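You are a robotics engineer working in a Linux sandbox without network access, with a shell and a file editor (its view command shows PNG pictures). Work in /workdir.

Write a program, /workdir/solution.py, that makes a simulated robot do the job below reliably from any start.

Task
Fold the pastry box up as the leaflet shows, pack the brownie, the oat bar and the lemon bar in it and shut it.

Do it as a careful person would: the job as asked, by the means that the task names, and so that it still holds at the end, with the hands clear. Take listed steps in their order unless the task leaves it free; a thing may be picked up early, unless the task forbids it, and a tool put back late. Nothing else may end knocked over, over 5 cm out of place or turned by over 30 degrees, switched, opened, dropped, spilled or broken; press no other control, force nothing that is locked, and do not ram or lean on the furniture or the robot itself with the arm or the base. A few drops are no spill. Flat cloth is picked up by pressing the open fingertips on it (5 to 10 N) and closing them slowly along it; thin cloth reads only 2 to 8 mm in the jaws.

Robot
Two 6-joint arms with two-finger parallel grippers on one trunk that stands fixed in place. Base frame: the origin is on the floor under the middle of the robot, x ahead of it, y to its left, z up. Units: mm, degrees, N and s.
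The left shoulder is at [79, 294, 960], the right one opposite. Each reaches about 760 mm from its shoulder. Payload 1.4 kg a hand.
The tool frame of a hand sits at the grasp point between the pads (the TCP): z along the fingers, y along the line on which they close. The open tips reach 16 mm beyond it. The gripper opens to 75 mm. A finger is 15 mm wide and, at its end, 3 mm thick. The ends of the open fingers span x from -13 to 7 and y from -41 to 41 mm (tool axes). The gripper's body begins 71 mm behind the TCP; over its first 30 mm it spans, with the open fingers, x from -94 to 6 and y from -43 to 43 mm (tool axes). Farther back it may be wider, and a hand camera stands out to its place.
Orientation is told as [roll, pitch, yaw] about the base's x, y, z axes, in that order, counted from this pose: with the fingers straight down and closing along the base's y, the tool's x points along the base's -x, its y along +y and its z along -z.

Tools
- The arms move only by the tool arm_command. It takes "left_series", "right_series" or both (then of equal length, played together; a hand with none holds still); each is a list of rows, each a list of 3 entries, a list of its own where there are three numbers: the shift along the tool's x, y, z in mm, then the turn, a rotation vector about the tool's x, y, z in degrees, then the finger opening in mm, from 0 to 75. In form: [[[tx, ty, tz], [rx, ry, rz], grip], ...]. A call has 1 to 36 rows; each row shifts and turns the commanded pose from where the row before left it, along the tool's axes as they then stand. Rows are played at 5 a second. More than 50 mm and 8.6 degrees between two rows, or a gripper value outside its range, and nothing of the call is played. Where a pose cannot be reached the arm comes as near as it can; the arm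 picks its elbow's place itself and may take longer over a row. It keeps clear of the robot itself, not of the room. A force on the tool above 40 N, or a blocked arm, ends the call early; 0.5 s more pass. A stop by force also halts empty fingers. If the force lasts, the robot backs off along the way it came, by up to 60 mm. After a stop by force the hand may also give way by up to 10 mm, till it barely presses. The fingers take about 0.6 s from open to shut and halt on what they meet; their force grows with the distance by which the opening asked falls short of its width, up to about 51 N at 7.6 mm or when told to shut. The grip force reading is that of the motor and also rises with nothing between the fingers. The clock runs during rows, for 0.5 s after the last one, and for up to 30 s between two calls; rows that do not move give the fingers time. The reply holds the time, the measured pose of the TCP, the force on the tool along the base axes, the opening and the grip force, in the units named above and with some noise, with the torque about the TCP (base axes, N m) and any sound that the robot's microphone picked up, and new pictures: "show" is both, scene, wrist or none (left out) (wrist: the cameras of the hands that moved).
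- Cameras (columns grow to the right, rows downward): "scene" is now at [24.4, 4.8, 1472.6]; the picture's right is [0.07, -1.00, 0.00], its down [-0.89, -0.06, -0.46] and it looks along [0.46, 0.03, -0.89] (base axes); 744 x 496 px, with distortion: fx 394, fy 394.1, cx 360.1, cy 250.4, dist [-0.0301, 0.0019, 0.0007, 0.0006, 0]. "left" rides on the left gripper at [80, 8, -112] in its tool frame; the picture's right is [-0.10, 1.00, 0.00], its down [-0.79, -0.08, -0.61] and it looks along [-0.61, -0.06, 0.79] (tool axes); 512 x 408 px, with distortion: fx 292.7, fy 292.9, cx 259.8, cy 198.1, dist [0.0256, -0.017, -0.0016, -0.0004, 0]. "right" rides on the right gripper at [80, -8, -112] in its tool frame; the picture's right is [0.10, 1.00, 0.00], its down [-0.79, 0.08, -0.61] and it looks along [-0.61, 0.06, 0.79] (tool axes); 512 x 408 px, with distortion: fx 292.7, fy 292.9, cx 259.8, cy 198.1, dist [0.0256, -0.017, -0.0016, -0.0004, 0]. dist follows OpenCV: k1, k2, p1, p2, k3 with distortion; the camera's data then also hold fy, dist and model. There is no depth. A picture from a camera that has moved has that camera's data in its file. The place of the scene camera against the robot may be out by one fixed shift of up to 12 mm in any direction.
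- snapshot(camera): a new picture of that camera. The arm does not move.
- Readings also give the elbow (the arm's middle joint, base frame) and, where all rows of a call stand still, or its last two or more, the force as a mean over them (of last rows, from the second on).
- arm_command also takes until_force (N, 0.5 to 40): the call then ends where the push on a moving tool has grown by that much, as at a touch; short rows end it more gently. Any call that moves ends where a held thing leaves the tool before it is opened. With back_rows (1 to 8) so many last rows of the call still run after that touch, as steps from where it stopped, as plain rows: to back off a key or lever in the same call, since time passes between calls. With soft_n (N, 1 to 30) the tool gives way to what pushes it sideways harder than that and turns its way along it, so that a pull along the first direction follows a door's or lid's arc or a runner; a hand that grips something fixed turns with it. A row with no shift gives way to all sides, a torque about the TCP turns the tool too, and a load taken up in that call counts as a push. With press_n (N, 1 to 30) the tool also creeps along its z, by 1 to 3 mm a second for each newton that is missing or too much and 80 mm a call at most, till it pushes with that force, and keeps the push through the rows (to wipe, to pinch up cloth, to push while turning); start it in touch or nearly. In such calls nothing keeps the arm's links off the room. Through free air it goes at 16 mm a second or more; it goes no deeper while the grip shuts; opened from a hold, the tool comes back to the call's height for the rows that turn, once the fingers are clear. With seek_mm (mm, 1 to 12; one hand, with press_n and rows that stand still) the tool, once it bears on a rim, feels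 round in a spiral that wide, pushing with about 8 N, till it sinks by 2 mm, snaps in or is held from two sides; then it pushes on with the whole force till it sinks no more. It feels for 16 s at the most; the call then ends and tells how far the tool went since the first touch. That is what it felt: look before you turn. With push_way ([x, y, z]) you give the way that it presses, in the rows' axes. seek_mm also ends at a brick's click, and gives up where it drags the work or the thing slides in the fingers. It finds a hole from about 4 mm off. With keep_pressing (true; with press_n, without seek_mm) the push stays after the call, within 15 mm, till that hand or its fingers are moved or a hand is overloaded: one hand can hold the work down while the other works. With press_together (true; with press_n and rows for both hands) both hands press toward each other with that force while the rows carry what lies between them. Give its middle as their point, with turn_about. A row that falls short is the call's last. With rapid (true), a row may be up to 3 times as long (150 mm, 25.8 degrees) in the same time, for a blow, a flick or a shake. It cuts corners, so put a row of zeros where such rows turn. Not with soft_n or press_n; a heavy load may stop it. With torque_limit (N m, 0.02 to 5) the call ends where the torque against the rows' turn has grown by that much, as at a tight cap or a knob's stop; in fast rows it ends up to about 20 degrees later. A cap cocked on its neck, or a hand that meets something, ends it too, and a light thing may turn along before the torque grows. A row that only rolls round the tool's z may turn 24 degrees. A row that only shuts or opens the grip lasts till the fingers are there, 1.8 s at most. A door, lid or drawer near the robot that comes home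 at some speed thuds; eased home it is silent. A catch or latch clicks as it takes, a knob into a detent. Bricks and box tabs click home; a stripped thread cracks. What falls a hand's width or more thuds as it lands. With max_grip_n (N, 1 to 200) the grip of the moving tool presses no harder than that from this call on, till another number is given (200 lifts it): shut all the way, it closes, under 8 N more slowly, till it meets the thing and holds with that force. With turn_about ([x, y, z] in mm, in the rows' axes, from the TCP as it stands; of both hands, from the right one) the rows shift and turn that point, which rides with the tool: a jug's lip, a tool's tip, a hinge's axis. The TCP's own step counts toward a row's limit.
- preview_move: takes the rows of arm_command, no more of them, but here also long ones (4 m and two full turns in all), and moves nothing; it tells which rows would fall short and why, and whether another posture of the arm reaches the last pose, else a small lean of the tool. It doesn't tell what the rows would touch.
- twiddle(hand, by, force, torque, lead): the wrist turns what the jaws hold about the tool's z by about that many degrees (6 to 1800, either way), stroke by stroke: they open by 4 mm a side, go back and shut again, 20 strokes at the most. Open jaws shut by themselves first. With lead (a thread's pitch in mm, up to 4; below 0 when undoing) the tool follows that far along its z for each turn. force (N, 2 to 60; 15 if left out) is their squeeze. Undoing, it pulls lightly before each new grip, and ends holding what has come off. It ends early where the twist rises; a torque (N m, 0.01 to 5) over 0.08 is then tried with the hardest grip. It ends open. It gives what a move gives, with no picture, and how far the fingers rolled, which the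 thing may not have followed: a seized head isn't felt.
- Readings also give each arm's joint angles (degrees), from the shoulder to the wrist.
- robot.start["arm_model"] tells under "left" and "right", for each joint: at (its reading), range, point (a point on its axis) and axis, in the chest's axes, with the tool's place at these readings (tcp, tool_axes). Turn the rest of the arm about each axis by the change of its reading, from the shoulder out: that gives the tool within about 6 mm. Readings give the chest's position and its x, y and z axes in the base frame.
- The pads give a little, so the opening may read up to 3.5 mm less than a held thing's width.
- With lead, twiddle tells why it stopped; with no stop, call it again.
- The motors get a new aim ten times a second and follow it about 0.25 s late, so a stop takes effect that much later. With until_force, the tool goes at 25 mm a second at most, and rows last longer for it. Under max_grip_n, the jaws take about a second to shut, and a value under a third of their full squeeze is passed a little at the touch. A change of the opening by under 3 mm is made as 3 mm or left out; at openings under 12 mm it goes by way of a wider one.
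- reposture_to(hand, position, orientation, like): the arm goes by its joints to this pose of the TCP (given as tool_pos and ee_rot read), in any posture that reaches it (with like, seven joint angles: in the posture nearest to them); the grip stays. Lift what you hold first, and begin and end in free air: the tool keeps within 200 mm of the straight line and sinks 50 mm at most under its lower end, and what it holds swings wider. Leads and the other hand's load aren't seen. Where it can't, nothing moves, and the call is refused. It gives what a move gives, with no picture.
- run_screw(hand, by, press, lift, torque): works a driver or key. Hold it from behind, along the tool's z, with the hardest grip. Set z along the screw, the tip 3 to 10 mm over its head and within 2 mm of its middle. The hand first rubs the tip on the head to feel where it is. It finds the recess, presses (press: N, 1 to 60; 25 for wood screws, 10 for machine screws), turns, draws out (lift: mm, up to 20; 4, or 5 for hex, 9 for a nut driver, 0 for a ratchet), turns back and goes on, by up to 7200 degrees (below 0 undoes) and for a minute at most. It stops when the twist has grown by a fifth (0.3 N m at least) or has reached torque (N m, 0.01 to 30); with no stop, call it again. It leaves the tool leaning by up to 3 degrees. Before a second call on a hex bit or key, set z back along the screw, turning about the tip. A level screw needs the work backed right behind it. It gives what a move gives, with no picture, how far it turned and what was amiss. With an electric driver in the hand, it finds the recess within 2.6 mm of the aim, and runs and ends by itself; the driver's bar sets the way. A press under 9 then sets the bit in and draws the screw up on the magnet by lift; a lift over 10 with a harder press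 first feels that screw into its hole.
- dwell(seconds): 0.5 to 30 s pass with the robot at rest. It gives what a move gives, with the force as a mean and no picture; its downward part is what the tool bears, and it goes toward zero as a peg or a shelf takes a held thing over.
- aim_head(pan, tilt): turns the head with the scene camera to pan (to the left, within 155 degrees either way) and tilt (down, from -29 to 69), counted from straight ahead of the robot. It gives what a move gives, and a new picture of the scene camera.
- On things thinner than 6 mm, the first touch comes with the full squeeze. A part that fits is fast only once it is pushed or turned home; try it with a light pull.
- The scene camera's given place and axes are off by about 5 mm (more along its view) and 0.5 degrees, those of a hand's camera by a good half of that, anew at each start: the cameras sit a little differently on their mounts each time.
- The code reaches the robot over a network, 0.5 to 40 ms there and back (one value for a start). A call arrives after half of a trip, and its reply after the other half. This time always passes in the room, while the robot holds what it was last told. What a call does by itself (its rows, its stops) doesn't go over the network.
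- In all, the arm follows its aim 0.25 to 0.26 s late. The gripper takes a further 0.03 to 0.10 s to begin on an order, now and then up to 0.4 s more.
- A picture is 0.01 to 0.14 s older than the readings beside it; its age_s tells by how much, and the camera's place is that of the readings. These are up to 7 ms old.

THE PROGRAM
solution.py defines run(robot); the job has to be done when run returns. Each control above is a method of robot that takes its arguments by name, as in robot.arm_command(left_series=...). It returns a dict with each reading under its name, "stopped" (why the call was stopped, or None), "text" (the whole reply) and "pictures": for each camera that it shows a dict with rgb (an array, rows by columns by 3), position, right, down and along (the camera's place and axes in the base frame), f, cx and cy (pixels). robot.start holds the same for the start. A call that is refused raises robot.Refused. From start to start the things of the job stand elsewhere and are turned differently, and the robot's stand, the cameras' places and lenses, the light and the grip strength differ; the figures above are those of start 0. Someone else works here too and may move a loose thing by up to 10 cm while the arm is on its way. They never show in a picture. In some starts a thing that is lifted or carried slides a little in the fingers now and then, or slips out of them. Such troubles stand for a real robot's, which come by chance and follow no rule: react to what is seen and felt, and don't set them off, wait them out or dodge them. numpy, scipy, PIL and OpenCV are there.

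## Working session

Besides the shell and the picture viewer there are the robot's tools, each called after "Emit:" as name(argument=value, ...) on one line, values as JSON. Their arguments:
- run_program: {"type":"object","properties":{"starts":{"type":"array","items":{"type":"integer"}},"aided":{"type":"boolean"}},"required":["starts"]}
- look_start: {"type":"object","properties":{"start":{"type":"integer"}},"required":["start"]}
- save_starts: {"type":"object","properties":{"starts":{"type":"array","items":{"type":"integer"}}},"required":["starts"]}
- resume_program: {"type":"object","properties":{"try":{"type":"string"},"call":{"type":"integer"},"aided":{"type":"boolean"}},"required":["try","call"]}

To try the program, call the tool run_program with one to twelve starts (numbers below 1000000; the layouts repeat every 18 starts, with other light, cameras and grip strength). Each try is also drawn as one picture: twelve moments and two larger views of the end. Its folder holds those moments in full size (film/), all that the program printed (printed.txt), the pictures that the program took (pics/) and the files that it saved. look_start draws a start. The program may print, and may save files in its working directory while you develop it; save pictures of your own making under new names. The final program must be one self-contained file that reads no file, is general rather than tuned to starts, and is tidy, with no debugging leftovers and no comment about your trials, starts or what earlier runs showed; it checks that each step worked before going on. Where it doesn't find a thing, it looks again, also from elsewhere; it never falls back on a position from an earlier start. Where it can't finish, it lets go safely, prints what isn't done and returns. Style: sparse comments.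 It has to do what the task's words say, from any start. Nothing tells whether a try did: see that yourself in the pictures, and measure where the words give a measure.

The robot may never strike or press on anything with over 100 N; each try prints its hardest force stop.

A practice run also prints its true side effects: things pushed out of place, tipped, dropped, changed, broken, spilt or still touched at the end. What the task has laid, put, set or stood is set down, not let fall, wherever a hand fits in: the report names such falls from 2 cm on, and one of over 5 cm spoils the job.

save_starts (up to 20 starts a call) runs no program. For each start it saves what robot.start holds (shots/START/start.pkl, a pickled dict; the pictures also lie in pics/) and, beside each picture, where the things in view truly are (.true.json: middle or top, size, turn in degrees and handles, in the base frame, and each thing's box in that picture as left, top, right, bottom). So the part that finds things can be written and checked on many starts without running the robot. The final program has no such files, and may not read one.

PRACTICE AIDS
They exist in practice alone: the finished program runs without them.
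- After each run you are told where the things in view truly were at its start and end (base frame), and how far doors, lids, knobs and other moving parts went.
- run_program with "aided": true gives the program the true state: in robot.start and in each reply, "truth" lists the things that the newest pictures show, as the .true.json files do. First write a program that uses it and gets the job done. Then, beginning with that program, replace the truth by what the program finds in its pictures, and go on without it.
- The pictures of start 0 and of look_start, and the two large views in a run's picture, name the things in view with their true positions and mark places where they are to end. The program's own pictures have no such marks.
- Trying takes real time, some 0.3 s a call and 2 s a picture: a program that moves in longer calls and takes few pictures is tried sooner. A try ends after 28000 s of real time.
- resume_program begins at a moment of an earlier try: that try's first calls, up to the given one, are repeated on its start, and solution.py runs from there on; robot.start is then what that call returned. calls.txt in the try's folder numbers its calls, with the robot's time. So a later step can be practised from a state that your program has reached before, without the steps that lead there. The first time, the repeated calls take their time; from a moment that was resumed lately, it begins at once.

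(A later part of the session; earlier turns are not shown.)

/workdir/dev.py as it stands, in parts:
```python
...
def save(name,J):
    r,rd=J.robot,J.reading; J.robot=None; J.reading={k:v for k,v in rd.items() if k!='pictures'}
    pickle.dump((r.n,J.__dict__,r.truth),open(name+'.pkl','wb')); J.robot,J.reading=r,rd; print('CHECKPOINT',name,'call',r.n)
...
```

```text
truly, at the start (base frame, mm): pastry box middle [326.0, 161.0, 741.0], turned 47.0 degrees; brownie middle [556.0, -71.0, 752.0], turned -90.0 degrees; pastry box inside top [325.0, 162.0, 743.0], turned 47.0 degrees; oat bar middle [645.0, -12.0, 751.0], turned -67.0 degrees; lemon bar middle [715.0, 154.0, 750.0], turned 72.0 degrees; pastry box left side middle [245.0, 73.0, 741.0], turned to 0.0 degrees (shut 90.0, open 0.0); pastry box back wall middle [235.0, 245.0, 741.0], turned to -0.0 degrees (shut 90.0, open 0.0); pastry box right side middle [407.0, 248.0, 741.0], turned to 0.0 degrees (shut 90.0, open 0.0); pastry box front wall middle [417.0, 76.0, 741.0], turned to -0.0 degrees (shut 90.0, open 0.0); pastry box left front ear middle [335.0, -10.0, 741.0], turned to -0.0 degrees (shut 90.0, open 0.0); pastry box right back ear middle [317.0, 331.0, 741.0], turned to 0.0 degrees (shut 90.0, open 0.0); pastry box wall top middle [440.0, 55.0, 741.0], turned to -0.0 degrees (shut 90.0, open 0.0); pastry box right front ear middle [497.0, 165.0, 741.0], turned to -0.0 degrees (shut 90.0, open 0.0); pastry box inner wall middle [462.0, 35.0, 741.0], turned to -0.0 degrees (shut 90.0, open 0.0); pastry box lid middle [147.0, 326.0, 741.0], turned to 0.0 degrees (shut 90.0, open 0.0); pastry box right lid wing middle [219.0, 408.0, 741.0], turned to 0.0 degrees (shut 90.0, open 0.0)
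truly, at the end (base frame, mm): pastry box inside top [424.0, 65.0, 743.0], turned 33.0 degrees; pastry box wall top middle [476.0, -14.0, 797.0], turned to 89.6 degrees (shut 90.0, open 0.0); pastry box lid middle [422.0, 68.0, 793.0], turned to 92.3 degrees (shut 90.0, open 0.0); pastry box left front ear middle [423.0, -48.0, 769.0], turned to 89.6 degrees (shut 90.0, open 0.0); pastry box front wall middle [478.0, -17.0, 769.0], turned to 89.5 degrees (shut 90.0, open 0.0); pastry box inner wall middle [474.0, -11.0, 769.0], turned to 89.6 degrees (shut 90.0, open 0.0); pastry box lid flap middle [472.0, -8.0, 767.0], turned to 87.8 degrees (shut 90.0, open 0.0); pastry box right lid wing middle [497.0, 114.0, 771.0], turned to 88.4 degrees (shut 90.0, open 0.0); pastry box right side middle [502.0, 114.0, 769.0], turned to 89.5 degrees (shut 90.0, open 0.0); pastry box left lid wing middle [351.0, 19.0, 771.0], turned to 92.0 degrees (shut 90.0, open 0.0); pastry box left side middle [348.0, 14.0, 769.0], turned to 89.5 degrees (shut 90.0, open 0.0); pastry box back wall middle [372.0, 145.0, 769.0], turned to 89.7 degrees (shut 90.0, open 0.0); box leaflet middle [542.0, 446.0, 873.0], turned -40.0 degrees; lid middle [825.0, 210.0, 856.0], turned -45.0 degrees; takeaway cup middle [824.0, 209.0, 796.0], turned -45.0 degrees
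truly, parts that move: pastry box left side turns from 90 (shut) to 0 (open) degrees: 0 at the start, 0 to 148.6 on the way, 89.5 at the end; pastry box back wall turns from 90 (shut) to 0 (open) degrees: -0 at the start, -2.6 to 90.4 on the way, 89.7 at the end; pastry box right side turns from 90 (shut) to 0 (open) degrees: 0 at the start, 0 to 149.5 on the way, 89.5 at the end; pastry box front wall turns from 90 (shut) to 0 (open) degrees: -0 at the start, -0.7 to 90.5 on the way, 89.5 at the end; pastry box left front ear turns from 90 (shut) to 0 (open) degrees: -0 at the start, -29.4 to 151.9 on the way, 89.6 at the end; pastry box right back ear turns from 90 (shut) to 0 (open) degrees: 0 at the start, -34.1 to 148.2 on the way, 87.7 at the end; pastry box wall top turns from 90 (shut) to 0 (open) degrees: -0 at the start, -2.7 to 90.9 on the way, 89.6 at the end; pastry box right front ear turns from 90 (shut) to 0 (open) degrees: -0 at the start, -33.6 to 146.7 on the way, 89.6 at the end

start 1075: the program ran to its end; ended at 2377 s after 949 calls; force stops 0; side effects: none; picture: runs/135_start1075/film.png
truly, at the start (base frame, mm): pastry box middle [329.0, 127.0, 741.0], turned 69.0 degrees; brownie middle [712.0, -9.0, 752.0], turned -95.0 degrees; pastry box inside top [328.0, 128.0, 743.0], turned 69.0 degrees; oat bar middle [534.0, -65.0, 751.0], turned 26.0 degrees; lemon bar middle [611.0, -128.0, 750.0], turned 114.0 degrees; pastry box right side middle [372.0, 238.0, 741.0], turned to 0.0 degrees (shut 90.0, open 0.0); pastry box front wall middle [445.0, 82.0, 741.0], turned to -0.0 degrees (shut 90.0, open 0.0); pastry box right front ear middle [487.0, 194.0, 741.0], turned to -0.0 degrees (shut 90.0, open 0.0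); pastry box left front ear middle [401.0, -28.0, 741.0], turned to -0.0 degrees (shut 90.0, open 0.0); pastry box wall top middle [474.0, 71.0, 741.0], turned to -0.0 degrees (shut 90.0, open 0.0); pastry box back wall middle [213.0, 172.0, 741.0], turned to -0.0 degrees (shut 90.0, open 0.0); pastry box left side middle [286.0, 16.0, 741.0], turned to 0.0 degrees (shut 90.0, open 0.0); pastry box right back ear middle [258.0, 282.0, 741.0], turned to 0.0 degrees (shut 90.0, open 0.0); pastry box inner wall middle [502.0, 60.0, 741.0], turned to -0.0 degrees (shut 90.0, open 0.0); pastry box left back ear middle [172.0, 60.0, 741.0], turned to 0.0 degrees (shut 90.0, open 0.0); pastry box lid middle [103.0, 215.0, 741.0], turned to -0.0 degrees (shut 90.0, open 0.0)
truly, at the end (base frame, mm): pastry box wall top middle [412.0, -71.0, 797.0], turned to 89.7 degrees (shut 90.0, open 0.0); pastry box front wall middle [413.0, -74.0, 769.0], turned to 89.5 degrees (shut 90.0, open 0.0); pastry box inner wall middle [411.0, -67.0, 769.0], turned to 89.6 degrees (shut 90.0, open 0.0); pastry box lid flap middle [411.0, -64.0, 767.0], turned to 87.6 degrees (shut 90.0, open 0.0); pastry box lid middle [394.0, 26.0, 793.0], turned to 92.5 degrees (shut 90.0, open 0.0); pastry box right lid wing middle [481.0, 39.0, 771.0], turned to 88.1 degrees (shut 90.0, open 0.0); pastry box right side middle [485.0, 38.0, 769.0], turned to 89.5 degrees (shut 90.0, open 0.0); pastry box left lid wing middle [309.0, 7.0, 771.0], turned to 90.3 degrees (shut 90.0, open 0.0); pastry box left side middle [305.0, 4.0, 769.0], turned to 89.5 degrees (shut 90.0, open 0.0); pastry box back wall middle [377.0, 116.0, 769.0], turned to 89.5 degrees (shut 90.0, open 0.0); box leaflet middle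 [583.0, 435.0, 873.0], turned -49.0 degrees
truly, parts that move: pastry box right side turns from 90 (shut) to 0 (open) degrees: 0 at the start, 0 to 149.2 on the way, 89.5 at the end; pastry box front wall turns from 90 (shut) to 0 (open) degrees: -0 at the start, -1.1 to 90.5 on the way, 89.5 at the end; pastry box right front ear turns from 90 (shut) to 0 (open) degrees: -0 at the start, -32 to 146.8 on the way, 89.6 at the end; pastry box left front ear turns from 90 (shut) to 0 (open) degrees: -0 at the start, -30.6 to 151.7 on the way, 89.6 at the end; pastry box wall top turns from 90 (shut) to 0 (open) degrees: -0 at the start, -2.9 to 91 on the way, 89.7 at the end; pastry box back wall turns from 90 (shut) to 0 (open) degrees: -0 at the start, -2.3 to 90.4 on the way, 89.5 at the end; pastry box left side turns from 90 (shut) to 0 (open) degrees: 0 at the start, 0 to 148.9 on the way, 89.5 at the end; pastry box right back ear turns from 90 (shut) to 0 (open) degrees: 0 at the start, -32.5 to 151.8 on the way, 90.5 at the end

start 1079: the program ran to its end; ended at 1967 s after 779 calls; force stops 0; side effects: none; picture: runs/135_start1079/film.png
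truly, at the start (base frame, mm): pastry box middle [335.0, 117.0, 741.0], turned 45.0 degrees; brownie middle [464.0, -205.0, 752.0], turned 97.0 degrees; pastry box inside top [334.0, 118.0, 743.0], turned 45.0 degrees; oat bar middle [552.0, -158.0, 751.0], turned 122.0 degrees; lemon bar middle [673.0, -78.0, 750.0], turned -169.0 degrees; pastry box left side middle [250.0, 33.0, 741.0], turned to 0.0 degrees (shut 90.0, open 0.0); pastry box front wall middle [422.0, 28.0, 741.0], turned to -0.0 degrees (shut 90.0, open 0.0); pastry box back wall middle [247.0, 205.0, 741.0], turned to -0.0 degrees (shut 90.0, open 0.0); pastry box left front ear middle [336.0, -54.0, 741.0], turned to -0.0 degrees (shut 90.0, open 0.0); pastry box wall top middle [444.0, 6.0, 741.0], turned to -0.0 degrees (shut 90.0, open 0.0); pastry box right side middle [420.0, 200.0, 741.0], turned to 0.0 degrees (shut 90.0, open 0.0); pastry box left back ear middle [164.0, 120.0, 741.0], turned to 0.0 degrees (shut 90.0, open 0.0); pastry box inner wall middle [465.0, -15.0, 741.0], turned to -0.0 degrees (shut 90.0, open 0.0); pastry box right front ear middle [506.0, 113.0, 741.0], turned to -0.0 degrees (shut 90.0, open 0.0); pastry box right back ear middle [333.0, 287.0, 741.0], turned to 0.0 degrees (shut 90.0, open 0.0); pastry box lid middle [164.0, 290.0, 741.0], turned to 0.0 degrees (shut 90.0, open 0.0)
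truly, at the end (base frame, mm): pastry box inside top [379.0, -105.0, 743.0], turned 12.0 degrees; pastry box lid middle [379.0, -102.0, 793.0], turned to 92.1 degrees (shut 90.0, open 0.0); pastry box wall top middle [400.0, -198.0, 797.0], turned to 88.8 degrees (shut 90.0, open 0.0); pastry box inner wall middle [399.0, -195.0, 770.0], turned to 90.5 degrees (shut 90.0, open 0.0); pastry box lid flap middle [398.0, -191.0, 767.0], turned to 88.1 degrees (shut 90.0, open 0.0); pastry box front wall middle [400.0, -202.0, 769.0], turned to 89.5 degrees (shut 90.0, open 0.0); pastry box left lid wing middle [295.0, -123.0, 771.0], turned to 91.4 degrees (shut 90.0, open 0.0); pastry box left side middle [290.0, -127.0, 769.0], turned to 89.5 degrees (shut 90.0, open 0.0); pastry box right lid wing middle [465.0, -86.0, 771.0], turned to 88.1 degrees (shut 90.0, open 0.0); pastry box right side middle [469.0, -87.0, 769.0], turned to 89.5 degrees (shut 90.0, open 0.0); pastry box back wall middle [359.0, -13.0, 769.0], turned to 90.0 degrees (shut 90.0, open 0.0)
truly, parts that move: pastry box left side turns from 90 (shut) to 0 (open) degrees: 0 at the start, 0 to 148.2 on the way, 89.5 at the end; pastry box front wall turns from 90 (shut) to 0 (open) degrees: -0 at the start, -0.1 to 90.5 on the way, 89.5 at the end; pastry box back wall turns from 90 (shut) to 0 (open) degrees: -0 at the start, -2.3 to 90.4 on the way, 90 at the end; pastry box left front ear turns from 90 (shut) to 0 (open) degrees: -0 at the start, -27.8 to 152.3 on the way, 89.6 at the end; pastry box wall top turns from 90 (shut) to 0 (open) degrees: -0 at the start, -2.5 to 90.4 on the way, 88.8 at the end; pastry box right side turns from 90 (shut) to 0 (open) degrees: 0 at the start, 0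 to 149 on the way, 89.5 at the end; pastry box left back ear turns from 90 (shut) to 0 (open) degrees: 0 at the start, -28.1 to 151.3 on the way, 89.7 at the end; pastry box inner wall turns from 90 (shut) to 0 (open) degrees: -0 at the start, -0 to 134.8 on the way, 90.5 at the end
```

```bash
cd /workdir; cmp solution.py bak/final135.py && echo same; ls runs | tail -14; ls runs/135_start1068 | head; cat runs/135_start1068/printed.txt | tail -20; cat runs/135_start1064/printed.txt | tail -20; cat sig.py | head -40
```

```text
same
133_start1015
134_start1015
135_start1063
135_start1064
135_start1065
135_start1066
135_start1067
135_start1068
135_start1069
135_start1070
135_start1072
135_start1073
135_start1075
135_start1079
calls.txt
film
film.png
pics
printed.txt
solution.py
Gave up, as cannot find the lemon bar. Not folded or packed: lid, lemon bar
Gave up, as it takes too many attempts. Not folded or packed: inner, far front ear, near front ear, far back ear, near back ear, front wall, inner wall, front wall, back wall, near wing, far wing, flap, back wall, lid, brownie, oat bar, lemon bar
import sys
L=[l.split() for l in open(f'runs/{sys.argv[1]}/calls.txt')]; a,b=int(sys.argv[2]),int(sys.argv[3]); out=''
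for i in range(a,min(b,len(L))):
    d=float(L[i][1])-float(L[i-1][1]); k=L[i][3]
    if (i+1)%20==0: out+='\n[%d %.0fs] '%(i+1,float(L[i][1]))
    out+={'snapshot':'s','dwell':'DW%.0f'%d,'aim_head':'H','reposture_to':'R','arm_command':'%.0f'%d}.get(k,k[:2])+' '
print(out)
```

View /workdir/runs/135_start1068/film.png

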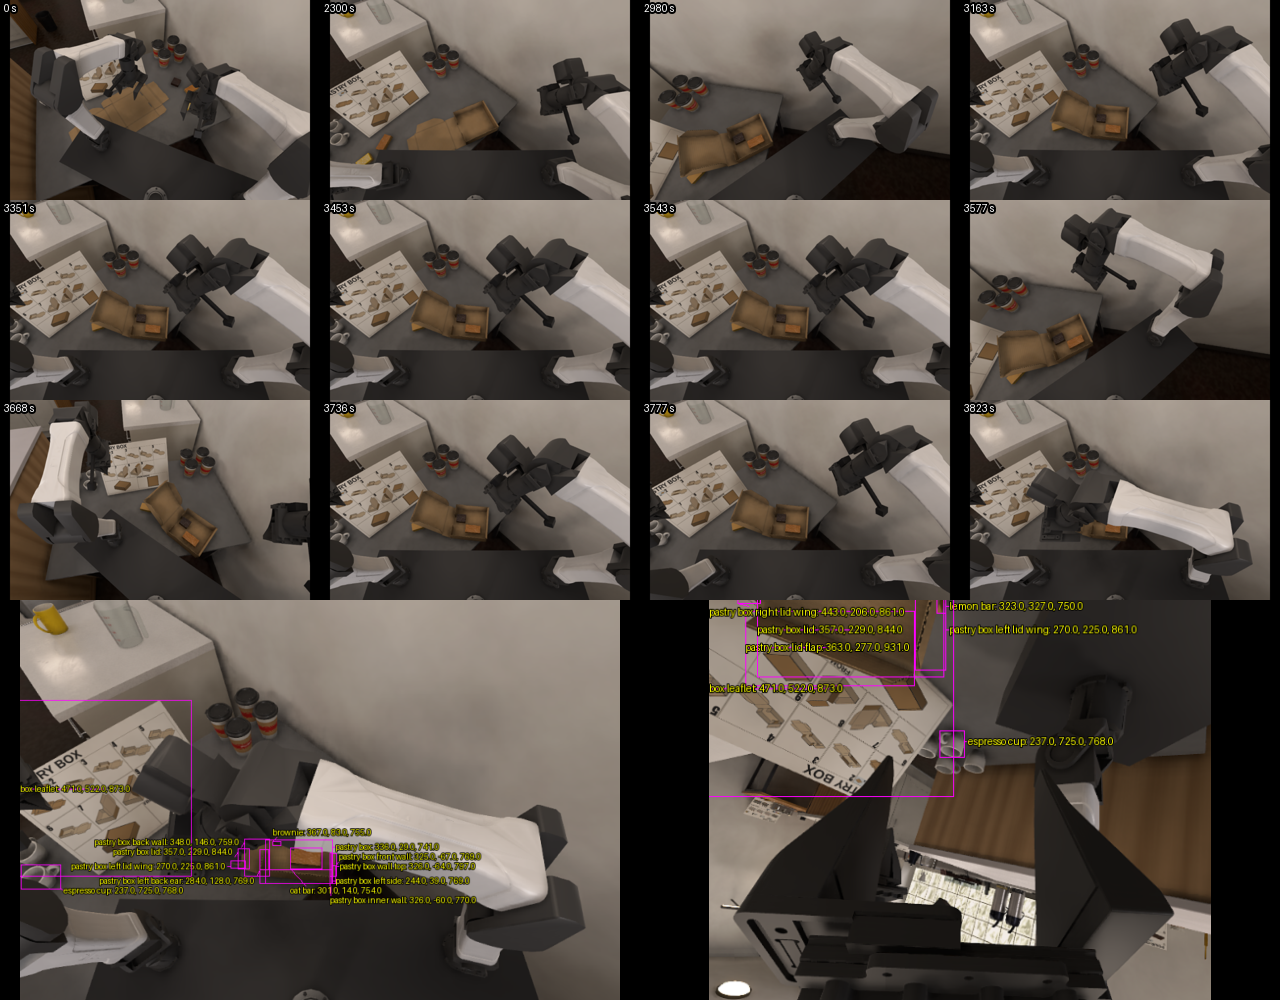

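View /workdir/runs/135_start1064/film.png

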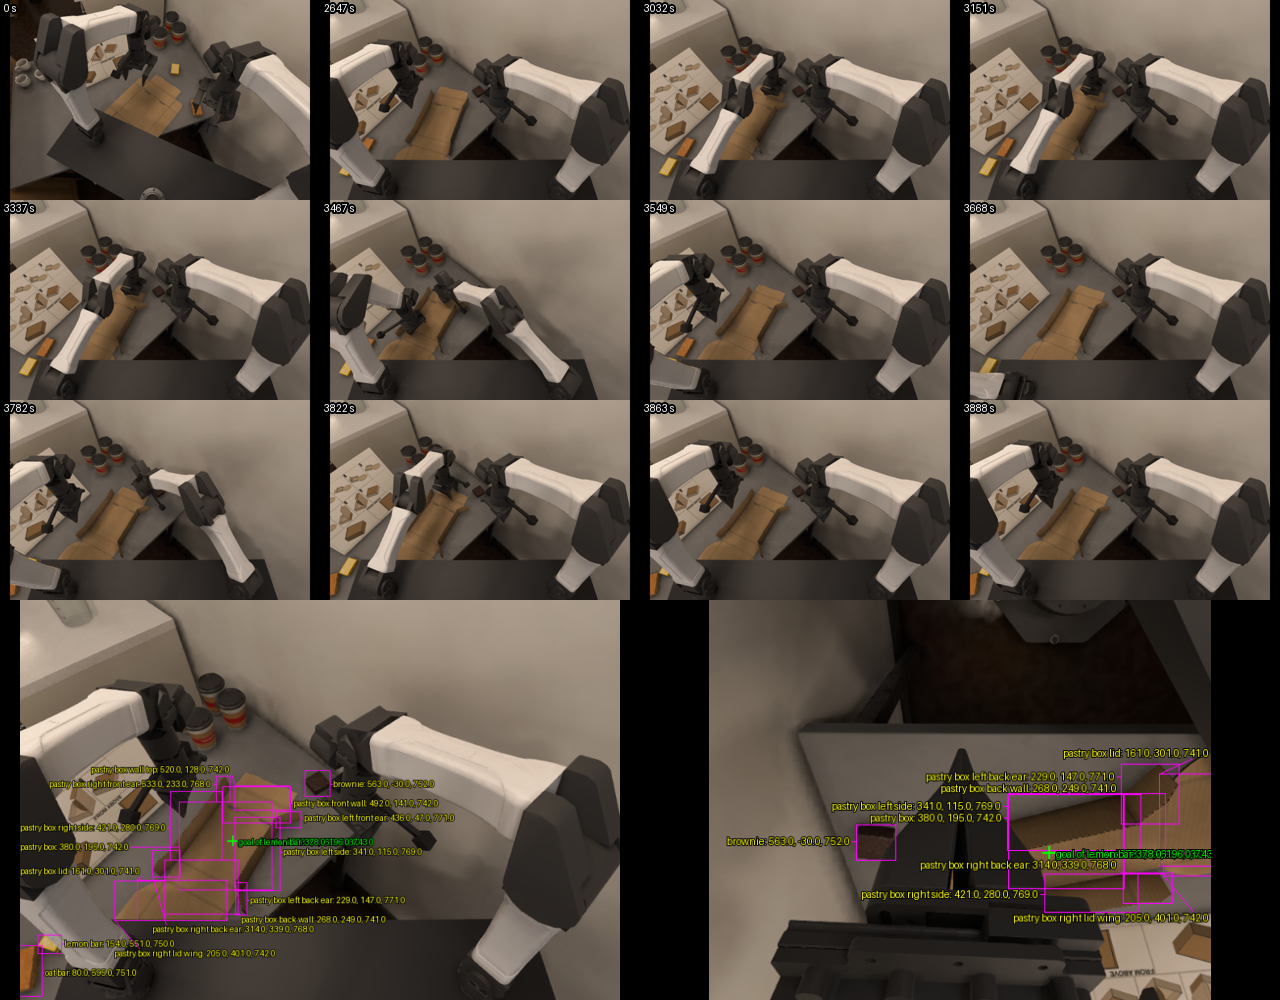

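```bash
cd /workdir; ls runs/135_start1066/film; python3 -c "
from PIL import Image
im=Image.open('runs/135_start1066/film.png'); print(im.size)"; ls runs/135_start1068/pics | wc -l; ls runs/135_start1068/pics | tail -70 | grep png | tr '\n' ' '
```

```text
00_0s.png
01_582s.png
02_1204s.png
03_1457s.png
04_1593s.png
05_1776s.png
06_1959s.png
07_2036s.png
08_2088s.png
09_2198s.png
10_2299s.png
11_2353s.png
(1280, 1000)
704
847_left.png 852_scene.png 853_left.png 863_scene.png 865_left.png 870_scene.png 871_left.png 881_scene.png 883_left.png 888_scene.png 889_left.png 896_scene.png 897_left.png 905_scene.png 907_scene.png 908_right.png 920_left.png 927_scene.png 929_scene.png 930_right.png 943_left.png 950_scene.png 953_scene.png 954_left.png 959_left.png 961_scene.png 963_scene.png 964_right.png 973_scene.png 975_scene.png 976_right.png 989_left.png 995_scene.png 997_scene.png 998_right.png 
```

```bash
cd /workdir; python3 - <<'E'
from PIL import Image, ImageDraw
import glob
S=[1063,1065,1066,1067,1069,1070,1072,1073,1075,1079]
W,H=496,331
im=Image.new('RGB',(W*3,H*4))
for i,s in enumerate(S):
    f=sorted(glob.glob(f'runs/135_start{s}/film/*.png'))[-1]
    a=Image.open(f).convert('RGB').resize((W,H)); ImageDraw.Draw(a).text((4,4),str(s),fill='yellow')
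    im.paste(a,((i%3)*W,(i//3)*H))
im.save('ends135.png')
E
python3 sig.py 135_start1068 880 1272; ls runs/135_start1068/pics | grep png | sort -n | awk -F_ '$1>=900' | tr '\n' ' '
```

```text
1 2 3 1 1 2 s 10 s s 3 2 3 9 2 2 8 DW8 4 
[900 2454s] 1 2 3 s 1 2 1 4 1 4 s 7 4 s s 3 4 2 1 s 
[920 2497s] 4 s 20 s s 3 2 8 2 1 2 1 2 s 9 s s 3 2 3 
[940 2559s] 4 2 2 7 DW9 4 1 2 2 s 1 2 2 1 2 s 8 s s 3 
[960 2610s] 2 4 s s 4 2 8 DW8 4 1 2 s 1 2 1 1 2 1 2 s 
[980 2674s] 20 s s 3 2 7 1 2 1 2 s 8 4 s s 3 4 2 1 s 
[1000 2718s] 4 s 9 s s 3 2 2 4 6 2 8 2 DW8 4 1 s 1 2 8 
[1020 2783s] 1 1 3 s 9 5 s s 3 4 2 1 s 4 s 16 s 5 4 1 
[1040 2852s] 10 s 3 2 2 2 3 s 12 s 5 4 1 3 1 9 s 3 2 2 
[1060 2907s] 2 4 s 10 s 5 4 1 6 R DW2 1 1 2 s H 9 H 9 H 
[1080 2980s] H H H 2 5 s 8 s 8 s 9 s 7 s 8 2 s H 8 H 
[1100 3071s] 9 H H H H 2 3 s 8 s 8 s 9 s 9 s 8 3 s H 
[1120 3162s] 9 H 9 H H H H 2 3 s 8 s 9 s 9 s 9 s 8 2 
[1140 3248s] s H 9 H 9 H H H H 2 3 s 8 s 8 s 9 s 9 s 
[1160 3348s] 8 2 s H 8 H 8 H H H H 2 3 s 7 s 8 s 8 s 
[1180 3436s] 7 s 7 2 s H 8 H 8 H H H H 2 3 s 8 s 8 s 
[1200 3524s] 9 s 8 s 8 3 s H 8 H 8 H H H H 2 3 s 8 s 
[1220 3612s] 8 s 8 s 9 s 8 3 s H 8 H 8 2 H H H H 2 3 
[1240 3695s] s 8 s 7 s 8 s 7 s 8 2 s H 8 H 8 H H H H 
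[1260 3786s] 2 3 s 8 s 9 s 9 s 8 s 
905_scene.png 907_scene.png 908_right.png 920_left.png 927_scene.png 929_scene.png 930_right.png 943_left.png 950_scene.png 953_scene.png 954_left.png 959_left.png 961_scene.png 963_scene.png 964_right.png 973_scene.png 975_scene.png 976_right.png 989_left.png 995_scene.png 997_scene.png 998_right.png 1002_scene.png 1003_left.png 1011_left.png 1019_scene.png 1021_scene.png 1022_right.png 1030_scene.png 1033_scene.png 1034_left.png 1039_left.png 1041_scene.png 1043_scene.png 1044_right.png 1056_left.png 1063_scene.png 1066_scene.png 1067_left.png 1072_left.png 1074_scene.png 1076_left.png 1081_scene.png 1087_scene.png 1089_left.png 1096_scene.png 1102_scene.png 1104_left.png 1114_scene.png 1115_scene.png 1117_scene.png 1119_scene.png 1120_scene.png 1121_scene.png 1122_scene.png 1125_right.png 1127_right.png 1129_right.png 1131_right.png 1133_right.png 1136_scene.png 1137_scene.png 1139_scene.png 1141_scene.png 1142_scene.png 1143_scene.png 1144_scene.png 1147_right.png 1149_right.png 1151_right.png 1153_right.png 1155_right.png 1158_scene.png 1159_scene.png 1161_scene.png 1163_scene.png 1164_scene.png 1165_scene.png 1166_scene.png 1169_right.png 1171_right.png 1173_right.png 1175_right.png 1177_right.png 1180_scene.png 1181_scene.png 1183_scene.png 1185_scene.png 1186_scene.png 1187_scene.png 1188_scene.png 1191_right.png 1193_right.png 1195_right.png 1197_right.png 1199_right.png 1202_scene.png 1203_scene.png 1205_scene.png 1207_scene.png 1208_scene.png 1209_scene.png 1210_scene.png 1213_right.png 1215_right.png 1217_right.png 1219_right.png 1221_right.png 1224_scene.png 1225_scene.png 1227_scene.png 1229_scene.png 1230_scene.png 1231_scene.png 1232_scene.png 1235_right.png 1237_right.png 1239_right.png 1241_right.png 1243_right.png 1246_scene.png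 1247_scene.png 1249_scene.png 1251_scene.png 1252_scene.png 1253_scene.png 1254_scene.png 1257_right.png 1259_right.png 1261_right.png 1263_right.png 1265_left.png 1268_scene.png 1269_scene.png 1271_scene.png 1274_scene.png 1275_scene.png 1276_scene.png 1277_scene.png 1280_right.png 1282_right.png 1284_right.png 1286_right.png 1288_right.png 1291_scene.png 1292_scene.png 1294_scene.png 1296_scene.png 1297_scene.png 1298_scene.png 1299_scene.png 1302_right.png 1304_right.png 1306_right.png 1308_right.png 1310_right.png 
```

View /workdir/ends135.png

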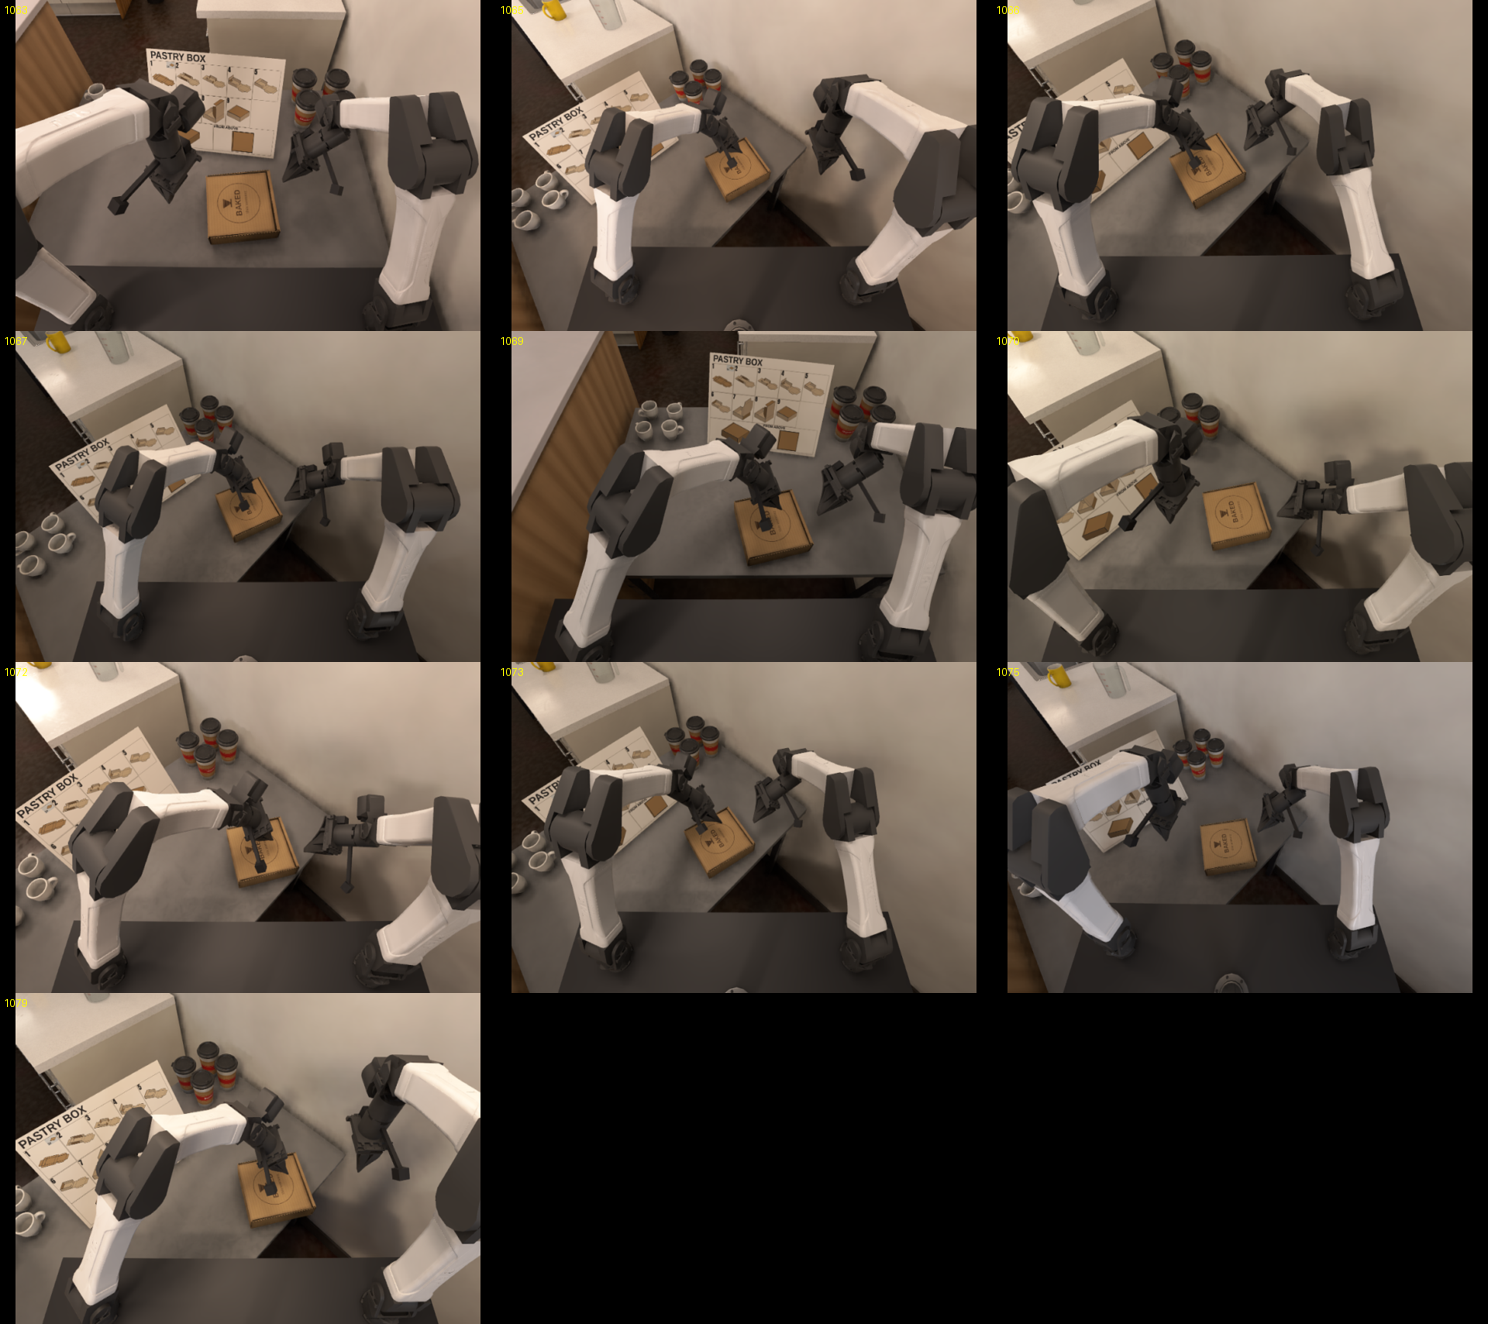

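```bash
cd /workdir; python3 - <<'E'
from PIL import Image, ImageDraw
N="1063_scene 1066_scene 1067_left 1072_left 1074_scene 1076_left 1081_scene 1087_scene 1089_left 1096_scene 1102_scene 1104_left 1114_scene 1115_scene 1125_right 1127_right".split()
W,H=420,300
im=Image.new('RGB',(W*4,H*4))
for i,n in enumerate(N):
    a=Image.open(f'runs/135_start1068/pics/{n}.png').convert('RGB')
    if 'scene' in n: a=a.crop((0,130,500,470))
    a=a.resize((W,H)); ImageDraw.Draw(a).text((4,4),n,fill='yellow')
    im.paste(a,((i%4)*W,(i//4)*H))
im.save('p1068.png')
E
sed -n 1058,1076p runs/135_start1068/calls.txt; grep -n -i stop runs/135_start1068/calls.txt | head
```

```text
1058 2903.9 s arm_command
1059 2905.7 s arm_command
1060 2907.3 s arm_command
1061 2910.9 s arm_command
1062 2910.9 s snapshot
1063 2921.2 s arm_command
1064 2921.3 s snapshot
1065 2926.1 s arm_command
1066 2930.3 s arm_command
1067 2931.6 s arm_command
1068 2937.5 s arm_command
1069 2938.3 s reposture_to
1070 2939.8 s dwell
1071 2940.6 s arm_command
1072 2941.9 s arm_command
1073 2943.7 s arm_command
1074 2943.8 s snapshot
1075 2951.1 s aim_head
1076 2960.0 s arm_command
```

View /workdir/p1068.png

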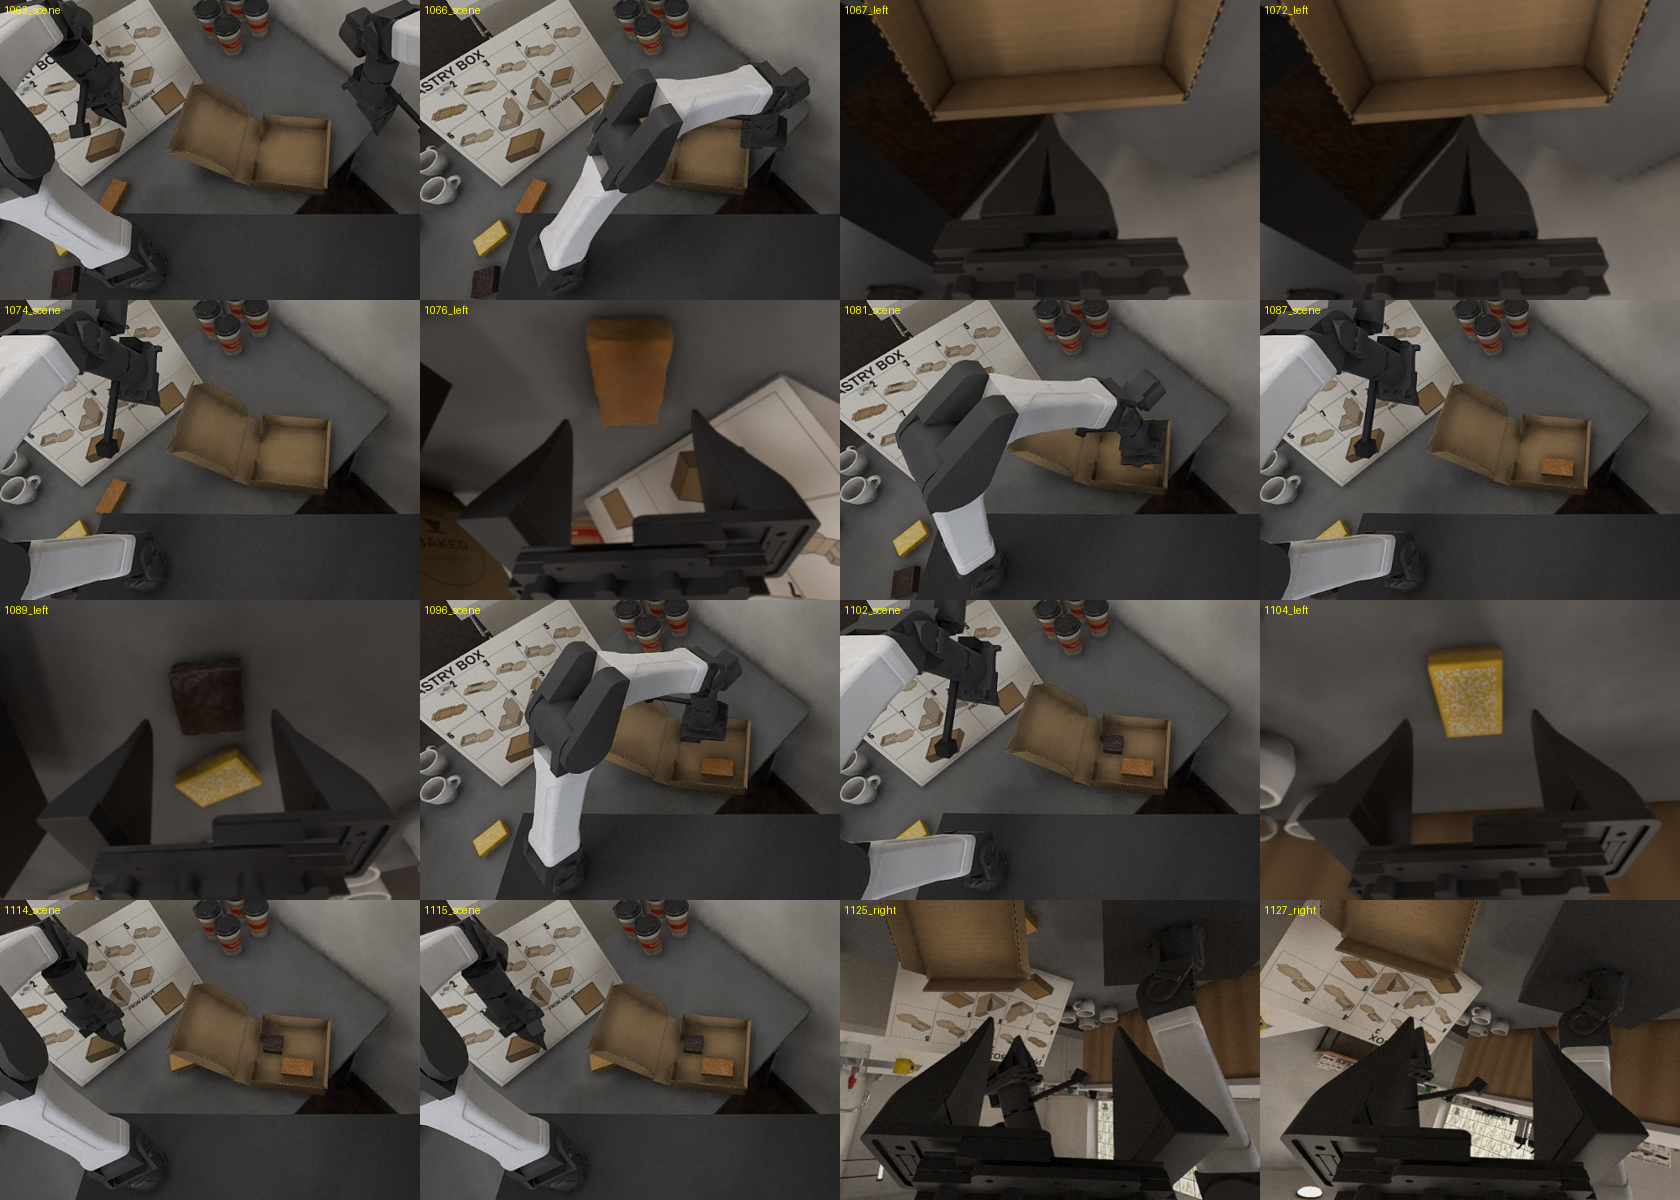

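```bash
cd /workdir; cmp solution.py runs/135_start1079/solution.py && echo "identical to the file that ran"; wc -l solution.py; python3 -m py_compile solution.py && echo compiles; grep -nE '^\s*(import|from) ' solution.py; echo '-- file/truth/debug:'; grep -nE '\bopen\(|pickle|np\.load|np\.save|imwrite|imread|\.save\(|truth|debug|DEBUG|environ|TODO' solution.py; echo '-- prints:'; grep -n 'print(' solution.py; echo '-- comments about trials:'; grep -niE '(#|""").*\b(trial|try [0-9]|start [0-9]|run [0-9]|earlier run|seed)' solution.py; echo '-- comments:'; grep -c '#' solution.py; tail -32 solution.py
```

```text
identical to the file that ran
3082 solution.py
compiles
2:import contextlib
3:import copy
4:import functools
5:import itertools
6:import math
7:import re
9:import cv2
10:import numpy as np
11:from scipy.optimize import least_squares
12:from scipy.spatial.transform import Rotation
-- file/truth/debug:
-- prints:
1753:def footprint(P):
1800:        taken = footprint(np.vstack([reserved, apply(self.box, surface(self.angles))]))
2232:        return footprint(rims[S[..., 2] - RADII < TABLE + 40])
2247:            if not self.park(name, np.vstack([reserved, footprint(way)])):
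3082:        print(f'Gave up, as {trouble}. Not folded or packed:', ', '.join(undone))
-- comments about trials:
-- comments:
53
            step.review(self.angles)
        else:
            self.observe(guesses=guesses)
        self.doing = None

    def work(self):
        self.survey()
        troubles, upset = 0, None
        for _ in range(110):
            try:
                if upset:
                    self.recover(upset)
                upset = None
                if not self.advance():
                    return
                self.setbacks = 0
            except Failed as trouble:
                troubles, self.setbacks, upset = troubles + 1, self.setbacks + 1, upset or trouble
                if troubles > 20 or self.setbacks > 9:
                    raise
        raise Failed('it takes too many attempts')


def run(robot):
    job = Job(robot)
    try:
        job.work()
    except Exception as trouble:
        with contextlib.suppress(robot.Refused):
            job.let_go()
        undone = [step.name for step in remaining(job.angles)] + [name for name in CAKES if name not in job.packed]
        print(f'Gave up, as {trouble}. Not folded or packed:', ', '.join(undone))
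```

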